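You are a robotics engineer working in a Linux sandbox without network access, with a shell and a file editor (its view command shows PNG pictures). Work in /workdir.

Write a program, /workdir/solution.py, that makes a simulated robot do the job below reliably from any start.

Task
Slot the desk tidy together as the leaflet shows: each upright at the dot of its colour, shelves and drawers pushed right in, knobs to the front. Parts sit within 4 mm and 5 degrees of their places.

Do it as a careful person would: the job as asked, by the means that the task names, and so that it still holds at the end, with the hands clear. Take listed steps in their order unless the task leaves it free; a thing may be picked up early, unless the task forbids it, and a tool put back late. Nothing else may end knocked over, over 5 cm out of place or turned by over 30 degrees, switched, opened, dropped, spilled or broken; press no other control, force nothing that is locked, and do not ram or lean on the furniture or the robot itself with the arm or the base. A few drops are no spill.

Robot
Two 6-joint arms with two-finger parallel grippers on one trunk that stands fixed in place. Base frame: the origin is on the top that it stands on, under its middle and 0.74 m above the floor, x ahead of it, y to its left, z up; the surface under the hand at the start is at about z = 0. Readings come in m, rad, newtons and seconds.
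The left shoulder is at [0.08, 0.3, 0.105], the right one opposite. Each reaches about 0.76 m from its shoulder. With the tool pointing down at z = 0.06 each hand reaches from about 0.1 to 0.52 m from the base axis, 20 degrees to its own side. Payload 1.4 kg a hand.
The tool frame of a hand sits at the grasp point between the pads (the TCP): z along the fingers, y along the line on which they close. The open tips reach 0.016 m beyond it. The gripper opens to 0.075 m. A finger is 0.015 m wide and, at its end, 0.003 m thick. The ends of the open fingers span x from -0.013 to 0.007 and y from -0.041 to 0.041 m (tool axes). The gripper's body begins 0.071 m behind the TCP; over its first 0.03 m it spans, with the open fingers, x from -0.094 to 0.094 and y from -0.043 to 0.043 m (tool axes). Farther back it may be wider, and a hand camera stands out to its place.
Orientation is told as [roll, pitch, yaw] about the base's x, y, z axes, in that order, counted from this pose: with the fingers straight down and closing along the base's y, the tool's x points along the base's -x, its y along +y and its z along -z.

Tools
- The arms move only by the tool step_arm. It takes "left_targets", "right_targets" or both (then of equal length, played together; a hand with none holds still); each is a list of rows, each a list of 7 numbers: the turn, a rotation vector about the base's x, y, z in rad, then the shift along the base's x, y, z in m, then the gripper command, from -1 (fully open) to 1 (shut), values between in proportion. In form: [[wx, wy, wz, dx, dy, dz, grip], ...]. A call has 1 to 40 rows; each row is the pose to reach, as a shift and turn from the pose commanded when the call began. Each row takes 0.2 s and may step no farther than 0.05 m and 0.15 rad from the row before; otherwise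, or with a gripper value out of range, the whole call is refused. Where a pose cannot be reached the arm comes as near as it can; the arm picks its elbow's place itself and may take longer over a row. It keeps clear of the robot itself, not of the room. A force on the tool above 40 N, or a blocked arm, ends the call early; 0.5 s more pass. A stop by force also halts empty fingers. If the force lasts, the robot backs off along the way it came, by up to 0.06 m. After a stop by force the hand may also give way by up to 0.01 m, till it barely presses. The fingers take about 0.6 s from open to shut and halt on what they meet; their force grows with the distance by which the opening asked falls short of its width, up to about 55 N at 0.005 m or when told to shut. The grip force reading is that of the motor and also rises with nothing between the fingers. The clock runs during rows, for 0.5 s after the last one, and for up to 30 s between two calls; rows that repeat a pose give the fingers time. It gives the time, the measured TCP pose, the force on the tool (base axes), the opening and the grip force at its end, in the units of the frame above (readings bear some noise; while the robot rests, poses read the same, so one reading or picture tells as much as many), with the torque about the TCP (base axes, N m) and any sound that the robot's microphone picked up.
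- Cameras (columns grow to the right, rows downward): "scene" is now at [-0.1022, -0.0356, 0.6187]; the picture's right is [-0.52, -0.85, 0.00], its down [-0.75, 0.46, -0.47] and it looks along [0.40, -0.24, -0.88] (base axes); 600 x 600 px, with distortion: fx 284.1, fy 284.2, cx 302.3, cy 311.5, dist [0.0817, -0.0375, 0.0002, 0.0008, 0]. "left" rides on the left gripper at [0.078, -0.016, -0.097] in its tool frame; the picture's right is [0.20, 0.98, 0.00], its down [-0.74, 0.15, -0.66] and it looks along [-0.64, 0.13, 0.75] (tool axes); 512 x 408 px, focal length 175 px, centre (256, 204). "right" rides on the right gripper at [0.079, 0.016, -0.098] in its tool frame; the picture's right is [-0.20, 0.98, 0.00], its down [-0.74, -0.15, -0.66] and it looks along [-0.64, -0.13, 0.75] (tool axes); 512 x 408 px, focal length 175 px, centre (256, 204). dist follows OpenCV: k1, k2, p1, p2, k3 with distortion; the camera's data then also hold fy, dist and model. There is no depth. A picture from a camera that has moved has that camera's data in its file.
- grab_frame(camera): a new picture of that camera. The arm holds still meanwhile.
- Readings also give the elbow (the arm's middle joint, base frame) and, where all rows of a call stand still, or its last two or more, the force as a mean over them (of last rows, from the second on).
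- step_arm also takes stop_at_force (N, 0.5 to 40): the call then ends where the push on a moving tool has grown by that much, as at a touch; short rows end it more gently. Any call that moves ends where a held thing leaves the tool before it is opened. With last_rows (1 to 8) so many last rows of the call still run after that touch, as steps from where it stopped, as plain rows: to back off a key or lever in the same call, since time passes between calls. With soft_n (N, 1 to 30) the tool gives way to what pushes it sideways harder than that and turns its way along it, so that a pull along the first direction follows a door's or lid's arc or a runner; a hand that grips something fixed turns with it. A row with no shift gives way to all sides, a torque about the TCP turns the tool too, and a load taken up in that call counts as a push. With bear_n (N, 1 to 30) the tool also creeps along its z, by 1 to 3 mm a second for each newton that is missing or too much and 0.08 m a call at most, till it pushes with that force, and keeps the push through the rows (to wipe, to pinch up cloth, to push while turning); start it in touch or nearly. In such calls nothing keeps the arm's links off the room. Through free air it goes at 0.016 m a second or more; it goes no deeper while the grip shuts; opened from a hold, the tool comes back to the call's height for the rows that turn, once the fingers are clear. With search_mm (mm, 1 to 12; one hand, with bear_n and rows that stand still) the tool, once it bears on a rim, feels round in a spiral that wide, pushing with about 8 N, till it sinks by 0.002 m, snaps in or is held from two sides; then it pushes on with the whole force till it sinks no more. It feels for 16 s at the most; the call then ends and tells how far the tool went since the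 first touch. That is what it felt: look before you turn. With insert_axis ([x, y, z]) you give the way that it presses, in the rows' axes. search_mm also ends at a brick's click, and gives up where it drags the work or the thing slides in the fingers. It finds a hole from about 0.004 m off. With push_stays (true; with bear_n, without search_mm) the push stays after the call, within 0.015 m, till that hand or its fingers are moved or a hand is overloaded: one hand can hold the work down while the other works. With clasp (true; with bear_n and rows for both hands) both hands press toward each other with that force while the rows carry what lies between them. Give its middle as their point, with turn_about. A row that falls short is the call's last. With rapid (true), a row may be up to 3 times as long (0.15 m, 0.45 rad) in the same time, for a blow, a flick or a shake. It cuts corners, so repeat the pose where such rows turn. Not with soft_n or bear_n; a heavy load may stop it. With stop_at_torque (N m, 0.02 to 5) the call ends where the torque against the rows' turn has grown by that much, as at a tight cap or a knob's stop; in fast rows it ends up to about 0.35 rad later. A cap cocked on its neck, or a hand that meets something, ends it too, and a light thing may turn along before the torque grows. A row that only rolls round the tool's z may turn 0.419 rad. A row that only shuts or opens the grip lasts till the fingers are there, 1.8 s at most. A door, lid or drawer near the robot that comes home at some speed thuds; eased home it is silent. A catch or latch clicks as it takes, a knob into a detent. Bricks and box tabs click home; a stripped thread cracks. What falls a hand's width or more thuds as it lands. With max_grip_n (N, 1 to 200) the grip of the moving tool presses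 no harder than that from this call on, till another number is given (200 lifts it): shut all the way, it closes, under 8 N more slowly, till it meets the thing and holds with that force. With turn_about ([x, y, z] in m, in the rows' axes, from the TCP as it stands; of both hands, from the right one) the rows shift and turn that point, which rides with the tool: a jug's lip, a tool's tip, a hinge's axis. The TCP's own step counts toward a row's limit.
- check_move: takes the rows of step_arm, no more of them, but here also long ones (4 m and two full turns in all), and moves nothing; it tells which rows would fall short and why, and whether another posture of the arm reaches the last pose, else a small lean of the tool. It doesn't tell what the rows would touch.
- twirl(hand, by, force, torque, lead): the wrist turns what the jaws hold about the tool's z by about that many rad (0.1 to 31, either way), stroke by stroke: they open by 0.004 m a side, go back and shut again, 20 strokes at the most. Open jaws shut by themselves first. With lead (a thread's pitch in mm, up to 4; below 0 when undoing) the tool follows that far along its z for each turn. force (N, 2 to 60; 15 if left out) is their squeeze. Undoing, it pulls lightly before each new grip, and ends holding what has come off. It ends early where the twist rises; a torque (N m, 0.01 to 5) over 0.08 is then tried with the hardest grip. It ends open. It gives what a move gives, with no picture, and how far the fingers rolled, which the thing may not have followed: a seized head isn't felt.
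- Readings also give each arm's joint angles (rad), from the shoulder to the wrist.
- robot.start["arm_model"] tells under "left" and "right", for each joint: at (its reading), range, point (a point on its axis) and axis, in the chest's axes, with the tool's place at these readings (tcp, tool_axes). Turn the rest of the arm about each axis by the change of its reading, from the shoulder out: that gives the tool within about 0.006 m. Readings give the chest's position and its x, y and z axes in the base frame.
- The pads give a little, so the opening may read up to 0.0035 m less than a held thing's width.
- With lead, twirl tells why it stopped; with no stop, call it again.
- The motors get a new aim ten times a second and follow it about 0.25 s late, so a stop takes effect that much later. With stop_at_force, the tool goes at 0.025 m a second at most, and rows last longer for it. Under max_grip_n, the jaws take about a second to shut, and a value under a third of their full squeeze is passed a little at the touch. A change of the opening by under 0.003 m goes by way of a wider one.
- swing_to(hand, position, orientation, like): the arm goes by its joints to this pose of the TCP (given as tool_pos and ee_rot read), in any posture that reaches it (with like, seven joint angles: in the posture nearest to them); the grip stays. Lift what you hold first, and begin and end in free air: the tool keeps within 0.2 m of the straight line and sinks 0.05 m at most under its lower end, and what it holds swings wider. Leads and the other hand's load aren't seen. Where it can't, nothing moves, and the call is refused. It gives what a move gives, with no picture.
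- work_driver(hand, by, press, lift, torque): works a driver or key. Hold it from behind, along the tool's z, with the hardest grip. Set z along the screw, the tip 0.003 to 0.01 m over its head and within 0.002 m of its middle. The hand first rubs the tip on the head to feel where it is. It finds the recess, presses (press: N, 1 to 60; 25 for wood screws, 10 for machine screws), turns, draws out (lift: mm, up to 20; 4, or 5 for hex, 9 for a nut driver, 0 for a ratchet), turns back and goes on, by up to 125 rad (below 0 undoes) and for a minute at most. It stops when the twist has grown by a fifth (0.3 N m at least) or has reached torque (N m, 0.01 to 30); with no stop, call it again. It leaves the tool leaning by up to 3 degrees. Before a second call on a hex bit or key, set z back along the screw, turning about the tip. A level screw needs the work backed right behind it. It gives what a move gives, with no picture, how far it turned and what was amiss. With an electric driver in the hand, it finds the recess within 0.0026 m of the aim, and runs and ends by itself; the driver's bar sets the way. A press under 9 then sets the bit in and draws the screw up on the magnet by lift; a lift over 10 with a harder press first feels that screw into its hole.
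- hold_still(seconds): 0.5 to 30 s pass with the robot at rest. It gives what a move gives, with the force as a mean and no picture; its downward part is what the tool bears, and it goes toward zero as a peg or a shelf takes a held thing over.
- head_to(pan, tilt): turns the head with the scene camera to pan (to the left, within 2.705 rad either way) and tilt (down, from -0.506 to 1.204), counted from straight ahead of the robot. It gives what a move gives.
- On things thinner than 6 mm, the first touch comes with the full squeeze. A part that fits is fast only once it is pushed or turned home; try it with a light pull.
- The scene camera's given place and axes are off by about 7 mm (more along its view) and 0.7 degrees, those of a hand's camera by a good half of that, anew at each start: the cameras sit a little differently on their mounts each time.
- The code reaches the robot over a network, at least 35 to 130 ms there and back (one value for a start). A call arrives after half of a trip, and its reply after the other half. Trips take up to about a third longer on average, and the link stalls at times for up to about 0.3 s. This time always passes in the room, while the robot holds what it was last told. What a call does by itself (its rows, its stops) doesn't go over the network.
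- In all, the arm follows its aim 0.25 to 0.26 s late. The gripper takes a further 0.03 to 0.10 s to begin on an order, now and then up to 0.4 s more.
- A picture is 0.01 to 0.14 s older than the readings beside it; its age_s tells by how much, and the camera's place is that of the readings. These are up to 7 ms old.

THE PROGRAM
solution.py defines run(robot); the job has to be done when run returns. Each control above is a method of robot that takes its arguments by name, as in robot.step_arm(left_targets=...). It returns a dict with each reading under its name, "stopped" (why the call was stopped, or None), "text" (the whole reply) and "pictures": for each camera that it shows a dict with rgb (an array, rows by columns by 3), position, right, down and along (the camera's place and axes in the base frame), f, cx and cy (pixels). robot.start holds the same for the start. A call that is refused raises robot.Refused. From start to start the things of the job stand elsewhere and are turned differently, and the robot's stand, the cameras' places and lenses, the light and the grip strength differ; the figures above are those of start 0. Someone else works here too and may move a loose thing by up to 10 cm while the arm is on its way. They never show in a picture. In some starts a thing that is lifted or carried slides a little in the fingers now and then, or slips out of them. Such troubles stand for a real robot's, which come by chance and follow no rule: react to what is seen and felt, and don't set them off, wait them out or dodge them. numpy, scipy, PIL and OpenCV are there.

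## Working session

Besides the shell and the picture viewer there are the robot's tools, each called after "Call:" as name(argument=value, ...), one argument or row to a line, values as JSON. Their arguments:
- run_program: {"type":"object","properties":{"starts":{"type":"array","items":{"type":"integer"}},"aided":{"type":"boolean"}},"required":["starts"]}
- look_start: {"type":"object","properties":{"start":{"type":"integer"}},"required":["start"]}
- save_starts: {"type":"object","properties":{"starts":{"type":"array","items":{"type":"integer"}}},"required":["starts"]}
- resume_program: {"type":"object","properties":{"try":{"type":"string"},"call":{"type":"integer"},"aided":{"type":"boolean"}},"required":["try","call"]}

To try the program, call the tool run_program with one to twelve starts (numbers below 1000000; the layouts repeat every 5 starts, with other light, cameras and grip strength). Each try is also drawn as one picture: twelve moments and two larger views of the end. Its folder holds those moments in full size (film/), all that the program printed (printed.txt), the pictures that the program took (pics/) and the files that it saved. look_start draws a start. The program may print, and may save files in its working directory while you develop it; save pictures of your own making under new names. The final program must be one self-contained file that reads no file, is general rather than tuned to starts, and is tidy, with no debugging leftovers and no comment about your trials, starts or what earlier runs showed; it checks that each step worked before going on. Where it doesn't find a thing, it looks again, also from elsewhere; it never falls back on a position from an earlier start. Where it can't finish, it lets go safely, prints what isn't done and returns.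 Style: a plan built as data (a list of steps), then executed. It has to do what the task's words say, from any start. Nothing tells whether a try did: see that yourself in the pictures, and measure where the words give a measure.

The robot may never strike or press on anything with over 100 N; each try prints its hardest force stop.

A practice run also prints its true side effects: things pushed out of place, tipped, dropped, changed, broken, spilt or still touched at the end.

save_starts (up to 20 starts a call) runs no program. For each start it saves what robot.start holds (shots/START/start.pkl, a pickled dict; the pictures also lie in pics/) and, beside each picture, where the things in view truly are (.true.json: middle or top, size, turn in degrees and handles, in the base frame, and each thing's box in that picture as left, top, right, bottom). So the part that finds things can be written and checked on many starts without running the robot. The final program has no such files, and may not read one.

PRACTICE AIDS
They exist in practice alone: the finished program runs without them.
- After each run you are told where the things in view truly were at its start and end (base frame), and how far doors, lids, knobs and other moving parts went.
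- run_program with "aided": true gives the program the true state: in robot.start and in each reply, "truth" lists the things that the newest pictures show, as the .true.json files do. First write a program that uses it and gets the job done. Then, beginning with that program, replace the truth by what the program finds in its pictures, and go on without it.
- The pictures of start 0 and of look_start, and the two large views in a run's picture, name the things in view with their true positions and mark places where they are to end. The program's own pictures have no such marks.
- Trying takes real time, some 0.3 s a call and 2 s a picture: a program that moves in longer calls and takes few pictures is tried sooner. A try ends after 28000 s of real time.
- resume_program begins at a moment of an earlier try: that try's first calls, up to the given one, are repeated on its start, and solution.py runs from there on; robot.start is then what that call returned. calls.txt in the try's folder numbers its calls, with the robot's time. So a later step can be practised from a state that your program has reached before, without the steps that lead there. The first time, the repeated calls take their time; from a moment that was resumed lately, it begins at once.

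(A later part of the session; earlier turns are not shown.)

```bash
cd /workdir; cat src/g_arm.py src/h_bench.py
```

```text
# ---------------------------------------------------------------- moving an arm

DEAD_BAND = np.array([7, 13, 13, 12, 12, 12]) * 1e-3
WIDEST = 0.075


class Trouble(Exception):
    """A step cannot go on as it was meant to."""


class Arm:
    """One arm, steered by its true joint angles: the readings plus offsets that the pictures teach."""

    def __init__(self, robot, hand):
        self.robot, self.hand, self.link = robot, hand, Linkage(hand)
        self.offsets, self.offset_doubt = np.zeros(6), np.eye(6) * (0.8 * DEG) ** 2
        self.take(robot.start)
        self.aim, self.droop, self.way = self.reading, np.zeros(6), np.zeros(6)
        self.width = WIDEST
        self.given_mount = inverse(self.pose) @ View(robot.start["pictures"][hand]).read
        self.mount = self.given_mount

    def take(self, reply):
        rotation = Rotation.from_euler("xyz", reply[self.hand + "_ee_rot"]).as_matrix() @ TOOL_DOWN
        self.reading = self.link.joints(frame(rotation, reply[self.hand + "_tool_pos"]))
        self.opening = reply[self.hand + "_opening"]
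        self.force = np.array(reply[self.hand + "_contact_force"])
        self.reply = reply

    @property
    def joints(self):
        return self.reading + self.offsets

    @property
    def pose(self):
        return self.link.pose(self.joints)

    def send(self, commands, **options):
        """Plays rows of joint angles; tells whether they all ran."""
        rows = [self.aim]
        for command in np.clip(np.array(commands) - self.offsets, JOINT_RANGE[0] + 0.005, JOINT_RANGE[1] - 0.005):
            step = pose_twist(inverse(self.link.pose(rows[-1])) @ self.link.pose(command))
            rows += list(np.linspace(rows[-1], command, 2 + int(max(norm(step[:3]) / 0.042, norm(step[3:]) / 0.13)))[1:])
        for first in range(1, len(rows), 40):
            start, chunk = self.link.pose(self.aim), rows[first:first + 40]
            targets = [[*turn_vector(pose[:3, :3] @ start[:3, :3].T), *(pose[:3, 3] - start[:3, 3]),
                        1 - 2 * self.width / WIDEST] for pose in self.link.pose(np.array(chunk))]
            self.take(self.robot.step_arm(**{self.hand + "_targets": np.array(targets).tolist()}, **options))
            self.aim = chunk[-1]
            if self.reply["stopped"] or "out of reach" in self.reply["text"]:
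                self.aim, self.droop, self.way = self.reading, np.zeros(6), np.zeros(6)
                return False
        return True

    def follow(self, path, rest=1, **options):
        """Goes along rows of joint angles, leading each joint by what its friction swallows."""
        commands, before = [], self.joints
        for joints in path:
            moving = np.abs(joints - before) > 1.2e-3
            self.way = np.where(moving, np.sign(joints - before), self.way)
            before = np.where(moving, joints, before)
            commands.append(joints + self.droop + self.way * DEAD_BAND)
        return self.send(commands + commands[-1:] * rest, **options)

    def note_droop(self):
        """In free air: learns how far the joints rest from their command, beyond their friction."""
        self.droop = np.where(self.way != 0, self.aim - self.reading - self.way * DEAD_BAND, self.droop)

    def straight(self, pose, step=0.01):
        """Joint angles along the straight line to a pose."""
        start = self.pose
        twist = pose_twist(inverse(start) @ pose)
        count = 1 + int(max(norm(twist[:3]), 0.2 * norm(twist[3:])) / step)
        path = self.link.joints(np.array([between(start, pose, (k + 1) / count) for k in range(count)]))
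        if leeway(path).min() < 0:
            raise Trouble(f"the {self.hand} arm cannot reach there")
        return path

    def glide(self, pose, step=0.01, **options):
        return self.follow(self.straight(pose, step), **options)

    def settle(self, pose, tolerance=0.7 * MM, tries=5):
        """In free air: goes straight to a pose and trims each joint until the tool is there."""
        for _ in range(tries):
            if not self.glide(pose):
                raise Trouble(f"the {self.hand} arm was stopped")
            self.note_droop()
            miss = pose_twist(inverse(pose) @ self.pose)
            debug("  settle", (self.link.joints(pose) - self.joints) * 1000, self.way, miss[:3] / MM, miss[3:] / DEG)
            if max(norm(miss[:3]), 0.15 * norm(miss[3:])) < tolerance:
                break

    def set_fingers(self, width, **options):
        self.width = width
        self.send([self.aim + self.offsets] * 3, **options)

    def find_fingers(self, view):
        """Learns from a picture of the open fingers where the camera truly sits."""
        view.pose = self.given_mount
        fingers = [(Wires(finger_lines(self.hand, self.opening)), np.eye(4))]
        fit = Fit(view, fingers, freedom(view.pose, (3, 3, 5), 0.3), reach=30)
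        if fit.quality > 0.6:
            self.mount = inverse(fit.motion) @ self.given_mount
        return fit.quality > 0.6

    def look(self):
        view = View(self.robot.grab_frame(camera=self.hand)["pictures"][self.hand])
        self.reading = self.link.joints(view.read @ inverse(self.given_mount))
        view.pose = self.pose @ self.mount
        hidden = np.zeros(view.blind.shape, np.uint8)
        for lump in view.pixels(apply(inverse(self.mount), gripper_lumps(self.opening))):
            cv2.fillConvexPoly(hidden, cv2.convexHull(lump.round().astype(np.int32)), 1)
        view.blind = cv2.dilate(hidden, np.ones((3, 3), np.uint8)) > 0
        return view

    def joint_twists(self):
        """How the hand moves for a small turn of each joint (columns)."""
        moved = self.link.pose(self.joints + 1e-5 * np.eye(6)) @ inverse(self.pose)
        return np.array([pose_twist(motion) for motion in moved]).T / 1e-5

    def hulls(self):
        pose, places = self.link.unfold(self.joints)
        links = [rod(first, last, LINK_RADIUS) for first, last in zip([self.link.foot * (1, 1, 0), *places], places)]
        hand = Hull(np.r_[gripper_lumps(self.opening).reshape(-1, 3), self.mount[None, :3, 3] + (0.02, 0, 0)])
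        return [(link, np.eye(4)) for link in links] + [(hand, pose)]


# ---------------------------------------------------------------- what is known of the table

BACKLASH = 0.2 * DEG
PARKED = np.array([-1.5, -0.35, 1.9, 0.7, 1.57, 0.0])


def grip_pose(point, facing, lean):
    """A tool pose at a point (mm): camera facing that way round z, fingers leaning the same way (degrees)."""
    return shift(*np.multiply(point, MM)) @ spin(z=facing * DEG) @ spin(y=-lean * DEG) @ frame(TOOL_DOWN)


class Bench:
    """The arms, the things, and the looking and travelling that every step needs."""

    def __init__(self, robot):
        self.robot = robot
        self.arms = {hand: Arm(robot, hand) for hand in HANDS}
        shapes = {"base": base_shape(), "back board": board_shape(), "panda rail": rail_shape(),
                  "lemon panel": panel_shape(), "shelf rest": rest_shape(), "leaflet": leaflet_shape(),
                  "long holder": Shape([block(-125, 125, -55, 55, 0, 20, "pine")]),
                  "short holder": Shape([block(-80, 80, -50, 50, 0, 20, "pine")])}
        for colour, grooves in (("red", (0, 1)), ("yellow", (1, "panel")), ("green", ("panel", 2)), ("blue", (2, 0))):
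            shapes[colour + " upright"] = upright_shape(colour, *grooves)
        shapes.update({f"shelf {number}": shelf_shape() for number in (1, 2, 3)})
        shapes.update({paint + " drawer": drawer_shape(paint) for paint in ("pink", "mint", "purple")})
        self.things = {name: Thing(name, shape) for name, shape in shapes.items()}

    def known(self):
        return [thing for thing in self.things.values() if thing.seat is not None]

    def load(self, arm):
        return [thing for thing in self.known() if thing.carrier is arm]

    def other(self, arm):
        return self.arms["left" if arm.hand == "right" else "right"]

    def obstacles(self, arm, but=()):
        things = [thing for thing in self.known() if thing.carrier is not arm and thing not in but]
        return ([(thing.shape.hull, thing.pose) for thing in things] + self.other(arm).hulls()
                + [(hull, np.eye(4)) for hull in TRUNK])

    def travel(self, arm, joints, margin=0.025):
        load = [(thing.shape, thing.seat) for thing in self.load(arm)]
        sweep = Sweep(arm, self.obstacles(arm), max(arm.opening, arm.width), load)
        corners = sweep.route(arm.joints, joints, margin)
        if corners is None:
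            raise Trouble(f"no free way for the {arm.hand} arm")
        debug("travel", arm.hand, len(corners), joints)
        path = []
        for first, last in zip(corners, corners[1:]):
            count = 3 + int(norm((last - first) * JOINT_LEVER) / 0.028)
            share = np.sin(np.linspace(0, np.pi / 2, count + 1)[1:, None]) ** 2
            path += list(first + share * (last - first))
        if not arm.follow(path):
            raise Trouble(f"the {arm.hand} arm was stopped on its way")
        arm.note_droop()

    def sight(self, arm, view, root, loose=(4, 1.5), reach=14):
        """Where a thing on the table stands for this arm just now, or None; also trims the arm's offsets."""
        bodies = [thing.body for thing in self.known() if thing.root is root]
        others = [thing.body for thing in self.known() if thing.root is not root]
        joints, own = arm.joint_twists(), freedom(root.pose, (loose[0], loose[0], 0), (0, 0, loose[1]))
        play = np.c_[joints * BACKLASH, freedom(view.pose, 0.7, 0.1)]
        doubt = arm.offset_doubt + np.eye(6) * (0.08 * DEG) ** 2
        spread = joints @ doubt @ joints.T + play @ play.T + own @ own.T
        twists = np.linalg.cholesky(spread)
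        fit = Fit(view, bodies, twists, others, reach)
        debug("sight", root.name, round(fit.quality, 2), fit.count, tw(inverse(root.pose) @ fit.motion @ root.pose), fit.amounts)
        keep("sight", view, bodies, others, fit)
        if fit.quality < 0.4:
            return None
        seen = inverse(arm.pose) @ fit.motion @ root.pose
        pull, gain = np.linalg.solve(spread, twists @ fit.amounts), -np.linalg.solve(spread, joints @ doubt).T
        arm.offsets = arm.offsets - doubt @ joints.T @ pull
        arm.offset_doubt = doubt - gain @ (spread - fit.doubt) @ gain.T
        view.pose, seen = arm.pose @ arm.mount, arm.pose @ seen
        root.seat = on_table(*seen[:2, 3], heading(seen))
        debug("  offsets", arm.offsets / DEG, "seen", tw(seen))
        return seen
```

```bash
cd /workdir; cat dev/prelude.py dev/e1.py dev/stub.py dev/lib.py dev/build.sh
```

```text
import pickle
np.set_printoptions(precision=2, suppress=True, linewidth=170)
LOG = []
def tw(T):
    t = pose_twist(T); return np.round(np.r_[t[:3] / MM, t[3:] / DEG], 2)
def debug(*a): print(*a)
NAMES = {}
def keep(tag, view, bodies, others, fit=None):
    LOG.append(dict(tag=tag, rgb=view.rgb.round().astype(np.uint8), focal=view.focal, centre=view.centre, dist=view.dist, read=view.read, pose=view.pose.copy(), blind=np.packbits(view.blind),
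        bodies=[(NAMES.get(id(s)), p) for s, p in bodies], others=[(NAMES.get(id(s)), p) for s, p in others], motion=None if fit is None else fit.motion, quality=None if fit is None else fit.quality))
def save_log(): pickle.dump(LOG, open('log.pkl', 'wb'))
TRUE = {'desk tidy base': 'base', 'long board holder': 'long holder', 'short board holder': 'short holder', 'desk tidy leaflet': 'leaflet',
        'pink mini drawer': 'pink drawer', 'green mini drawer': 'mint drawer', 'purple mini drawer': 'purple drawer'}
LAYOUTS = {'base': [(0.257,-0.309,-95),(0.297,0.102,-74),(0.248,0.089,-84),(0.247,0.114,-91),(0.259,0.105,-112)],
 'long holder': [(0.42,-0.063,-93),(0.387,0.402,-89),(0.416,0.364,-94),(0.421,0.387,-90),(0.386,0.404,-75)],
 'short holder': [(0.327,-0.526,-90),(0.318,-0.13,-65),(0.2,-0.143,-88),(0.235,-0.119,-73),(0.146,-0.13,-68)],
 'shelf rest': [(0.171,-0.009,-65),(0.194,0.38,-69),(0.24,0.366,-85),(0.223,0.405,-77),(0.192,0.385,-101)],
 'pink drawer': [(0.18,-0.607,-117),(0.205,-0.274,-92),(0.224,-0.276,-92),(0.22,-0.269,-87),(0.237,-0.275,-94)],
 'mint drawer': [(0.194,-0.76,-120),(0.276,-0.393,-54),(0.199,-0.367,-89),(0.197,-0.368,-118),(0.254,-0.379,-55)],
 'purple drawer': [(0.452,-0.693,-85),(0.416,-0.303,-103),(0.362,-0.252,-83),(0.405,-0.18,-102),(0.48,-0.176,-73)],
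 'leaflet': [(0.62,-0.26,-90),(0.62,0.14,-90),(0.62,0.14,-90),(0.62,0.14,-90),(0.61,0.181,-86)]}
def set_layout(b, n):
    T = b.things
    NAMES.update({id(t.shape): k for k, t in T.items()})
    for k, v in LAYOUTS.items():
        T[k].put(None, on_table(v[n][0], v[n][1], v[n][2] * DEG) @ shift(y=0.005 * ('drawer' in k)))
    for c, x in (('green', -57), ('red', -19), ('blue', 19), ('yellow', 57)): T[c + ' upright'].put(T['short holder'], shift(x * MM))
    T['back board'].put(T['long holder'], shift(0, .036, 0)); T['panda rail'].put(T['long holder'], shift(0, 0, .005)); T['lemon panel'].put(T['long holder'], shift(0, -.036, .005))
    for i in range(3): T[f'shelf {i+1}'].put(T['shelf rest'], shift((i - 1) * .088, 0, .014))
def watch_pose(b, w, pts, normal):
    rng = np.random.default_rng(0); c = pts.mean(0); best = []
    v = View(b.robot.start['pictures'][w.hand])
    for k in range(6000):
        d = normal + rng.normal(size=3) * 0.2; d /= norm(d)
        z = -d; x = cross(z, rng.normal(size=3)); x /= norm(x)
        cam = frame(np.c_[x, cross(z, x), z], c + d * rng.uniform(0.1, 0.24)) @ spin(x=-rng.uniform(0.3, 0.6))
        q = w.link.joints(cam @ inverse(w.mount))
        if leeway(q) < 0.1: continue
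        px = v.pixels(apply(inverse(cam), pts))
        if px[:, 1].min() < 6 or px[:, 1].max() > 185 or px[:, 0].min() < 6 or px[:, 0].max() > 505: continue
        best.append((norm(cam[:3, 3] - c) / (d @ normal) ** 2, q))
    best.sort(key=lambda t: t[0]); qs = np.array([q for _, q in best])
    g = Sweep(w, b.obstacles(w), 0.075).gaps(qs[:300])
    i = np.flatnonzero(g > 0.018)
    print('watch', len(best), len(i), best[i[0]][0] if len(i) else None)
    return qs[i[0]] if len(i) else None
def pick(b, a, part, G, top, width):
    root = part.root
    a.set_fingers(0.06)
    rise = top - G[2, 3] + 0.016
    q = a.link.joints(a.link.eased(part.pose @ shift(z=rise + 0.025) @ G)); print('leeway', leeway(q)); b.travel(a, q)
    seen = b.sight(a, a.look(), root, (10, 3), 24)
    if seen is None: raise Trouble('not seen')
    a.settle(a.link.eased(seen @ part.seat @ shift(z=rise + 0.01) @ G))
    seen = b.sight(a, a.look(), root)
    a.set_fingers(width)
    a.settle(a.link.eased(seen @ part.seat @ shift(z=rise + 0.005) @ G))
    a.settle(seen @ part.seat @ G)
    seen = b.sight(a, a.look(), root)
    held = inverse(a.pose) @ seen @ part.seat
    print('grasp err', tw(G @ held))
    a.set_fingers(0.0)
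    print('opening', a.opening, a.force, 'moved', tw(inverse(seen @ part.seat @ inverse(held)) @ a.pose))
    home = (root, part.seat)
    part.put(a, inverse(G) @ G @ held)
    up = a.pose.copy(); up[2, 3] += 0.03
    a.glide(up, 0.003)
    print('lifted', a.force, tw(inverse(up) @ a.pose), a.reply['stopped'])
    return home
def run(robot):
    b = Bench(robot); set_layout(b, 3); T = b.things
    try:
        for h, a in b.arms.items(): print(h, a.find_fingers(View(robot.start['pictures'][h])), tw(inverse(a.given_mount) @ a.mount))
        for h, a in b.arms.items(): b.travel(a, PARKED)
        robot.grab_frame(camera='scene')
        for name, h, G, top, width in (('yellow upright', 'right', grip_pose((0, -8, 122), 90, 20), .148, .024), ('blue upright', 'right', grip_pose((0, -8, 122), 90, 20), .148, .024),
                  ('back board', 'left', grip_pose((0, 0, 104), 0, 0), .124, .022), ('panda rail', 'left', grip_pose((0, 0, 47), 0, 0), .067, .022), ('lemon panel', 'left', grip_pose((-24, 0, 60), 0, 0), .074, .022)):
            a = b.arms[h]; w = b.other(a); part = T[name]
            print('=====', name, a.reply['t'])
            root, seat = pick(b, a, part, G, top, width)
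            lifted = a.joints
            s = a.link.side
            b.travel(a, a.link.joints(grip_pose((330, s * 130, 290), 0, 40)))
            n = a.pose[:3, 1] * -s * np.sign(a.pose[1, 1])
            pts = apply(part.pose, part.shape.hull.corners)
            for sel in (pts, pts[np.argsort(part.shape.hull.corners[:, 2])[:8]]):
                q = watch_pose(b, w, sel, n)
                if q is not None:
                    b.travel(w, q, 0.02); v = w.look(); keep('show', v, [part.body], [])
            b.travel(w, PARKED)
            b.travel(a, a.link.joints(a.link.eased(root.pose @ seat @ shift(z=0.04) @ inverse(part.seat))))
            for dz in (0.025, 0.018):
                v = a.look(); seen = b.sight(a, v, root)
                f = Fit(v, [part.body], freedom(a.pose, (3, .7, 3), (.7, 2, .7)), [t.body for t in b.known() if t is not part], 8)
                keep('held', v, [part.body], [t.body for t in b.known() if t is not part], f)
                print('held', round(f.quality, 2), f.count, tw(inverse(a.pose) @ f.motion @ a.pose))
                part.seat = inverse(a.pose) @ f.motion @ part.pose
                print('rel', tw(inverse(seen @ seat) @ part.pose))
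                a.settle(seen @ seat @ shift(z=dz) @ inverse(part.seat))
            for dz in (12, 9, 6, 3, 0, -3):
                ok = a.glide(seen @ seat @ shift(z=dz * MM) @ inverse(part.seat), 0.0015)
                print('down', dz, ok, tw(inverse(seen @ seat) @ part.pose), a.force)
            a.look()
            part.put(root, seat)
            a.set_fingers(width)
            up = a.pose.copy(); up[2, 3] += top - G[2, 3] + 0.03
            a.glide(a.link.eased(up), 0.005)
    except Trouble as e:
        print('TROUBLE', e, [a.reply['text'][:300] for a in b.arms.values()])
    finally:
        save_log()
"""kinematic stand-in with ray-cast pictures: python3 stub.py START"""
import sys,pickle,time
g={}
exec(compile(open('/workdir/solution.py').read(),'/workdir/solution.py','exec'),g); globals().update(g)
BAND=np.array([8,15,15,14,14,14])*1e-3
class Robot:
    class Refused(Exception): pass
    def __init__(s,n):
        s.start=pickle.load(open(f'/workdir/shots/{n}/start.pkl','rb')); s.r=dict(s.start); s.t=0
        s.pose={h:frame(Rotation.from_euler('xyz',s.r[h+'_ee_rot']).as_matrix()@TOOL_DOWN,s.r[h+'_tool_pos']) for h in HANDS}
        s.q={h:Linkage(h).joints(s.pose[h]) for h in HANDS}
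        s.mount={h:inverse(s.pose[h])@View(s.start['pictures'][h]).read for h in HANDS}
    def step_arm(s,**k):
        for h in HANDS:
            if h+'_targets' not in k: continue
            rows=np.array(k[h+'_targets']); assert len(rows)<=40 and np.isfinite(rows).all()
            P=s.pose[h]; prev=P
            for r in rows:
                Q=frame(turn(r[:3])@P[:3,:3],P[:3,3]+r[3:6]); d=pose_twist(inverse(prev)@Q); prev=Q
                assert norm(d[:3])<=.05 and norm(d[3:])<=.15,d
                c=Linkage(h).joints(Q); s.q[h]=np.clip(s.q[h],c-BAND,c+BAND)
            s.pose[h]=Q; Q=Linkage(h).pose(s.q[h]); s.t+=.2*len(rows)+.5
            s.r.update({h+'_tool_pos':Q[:3,3].tolist(),h+'_ee_rot':Rotation.from_matrix(Q[:3,:3]@TOOL_DOWN).as_euler('xyz').tolist(),h+'_opening':max((1-r[6])/2*.075,0.007),'t':s.t})
        return dict(s.r)
    def grab_frame(s,camera):
        p=dict(s.start['pictures'][camera])
        if camera!='scene':
            C=Linkage(camera).pose(s.q[camera])@s.mount[camera]; p.update(position=C[:3,3],right=C[:3,0],down=C[:3,1],along=C[:3,2])
        return {'pictures':{camera:p}}
    def __getattr__(s,k): return lambda **kw: dict(s.r)
class FakeFit(Fit):
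    def __init__(s,view,bodies,twists,others=(),reach=10):
        s.amounts=np.zeros(twists.shape[1]); s.motion=np.eye(4); s.quality=.9; s.count=300; s.doubt=twists@twists.T*1e-2
g['Fit']=FakeFit
t=time.time(); r=Robot(sys.argv[1]); g['run'](r); print('cpu',time.time()-t,'sim',r.t)
import glob,pickle,sys,time
for f in sorted(glob.glob('/workdir/src/[a-y]_*.py')): exec(compile(open(f).read(),f,'exec'))
np.set_printoptions(precision=3,suppress=True,linewidth=170)
def load(run): return pickle.load(open(glob.glob(f'/workdir/runs/{run}*/log.pkl')[0],'rb'))
def draw(view,bodies,others=(),s=3,box=None,rot=True,pad=15,gain=1.0):
    o=Outline(view,bodies,others,2)
    im=np.clip(view.rgb[...,::-1]*gain,0,255).astype(np.uint8)
    if box is None:
        box=[0,0,*view.size] if not o.count else [*np.maximum(o.pixels.min(0)-pad,0).astype(int),*np.minimum(o.pixels.max(0)+pad,view.size).astype(int)]
    c=cv2.resize(im[box[1]:box[3],box[0]:box[2]],None,fx=s,fy=s,interpolation=cv2.INTER_CUBIC)
    if o.count:
        m,_=o.support(np.zeros(o.count),0.8)
        for p,k in zip(o.pixels,m):
            q=((p-box[:2]+0.5)*s-0.5)*8
            cv2.circle(c,(int(q[0]),int(q[1])),8,(0,255,0) if k>0.4 else (0,0,255),-1,cv2.LINE_AA,3)
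    return c[::-1,::-1].copy() if rot else c
def show(ims,cols=2,out='/workdir/v/a.png',maxw=1600):
    h=max(i.shape[0] for i in ims); w=max(i.shape[1] for i in ims)
    ims=[cv2.copyMakeBorder(i,0,h-i.shape[0],0,w-i.shape[1],0) for i in ims]
    while len(ims)%cols: ims.append(np.zeros_like(ims[0]))
    im=np.vstack([np.hstack(ims[i:i+cols]) for i in range(0,len(ims),cols)])
    k=min(1,maxw/im.shape[1],maxw/im.shape[0])
    if k<1: im=cv2.resize(im,None,fx=k,fy=k,interpolation=cv2.INTER_AREA)
    cv2.imwrite(out,im)
def tw(T): t=pose_twist(T); return np.round(np.r_[t[:3]/MM,t[3:]/DEG],2)
exec(open('/workdir/dev/prelude.py').read())
class FakeRobot: start=pickle.load(open('/workdir/shots/3/start.pkl','rb'))
_b=None
def shapes():
    global _b
    if _b is None: _b={k:t.shape for k,t in Bench(FakeRobot).things.items()}
    return _b
def entry(e):
    v=View.__new__(View); v.rgb=e['rgb'].astype(np.float32)
    for k in ('focal','centre','dist','read','pose'): setattr(v,k,e[k].copy())
    v.size=np.array(v.rgb.shape[1::-1]); v.blind=np.unpackbits(e['blind']).reshape(v.rgb.shape[:2]).astype(bool)
    S=shapes()
    return v,[(S[n],p) for n,p in e['bodies'] if n],[(S[n],p) for n,p in e['others'] if n]
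#!/bin/bash
cd /workdir; cat src/[a-y]_*.py dev/prelude.py "$@" > solution.py
```

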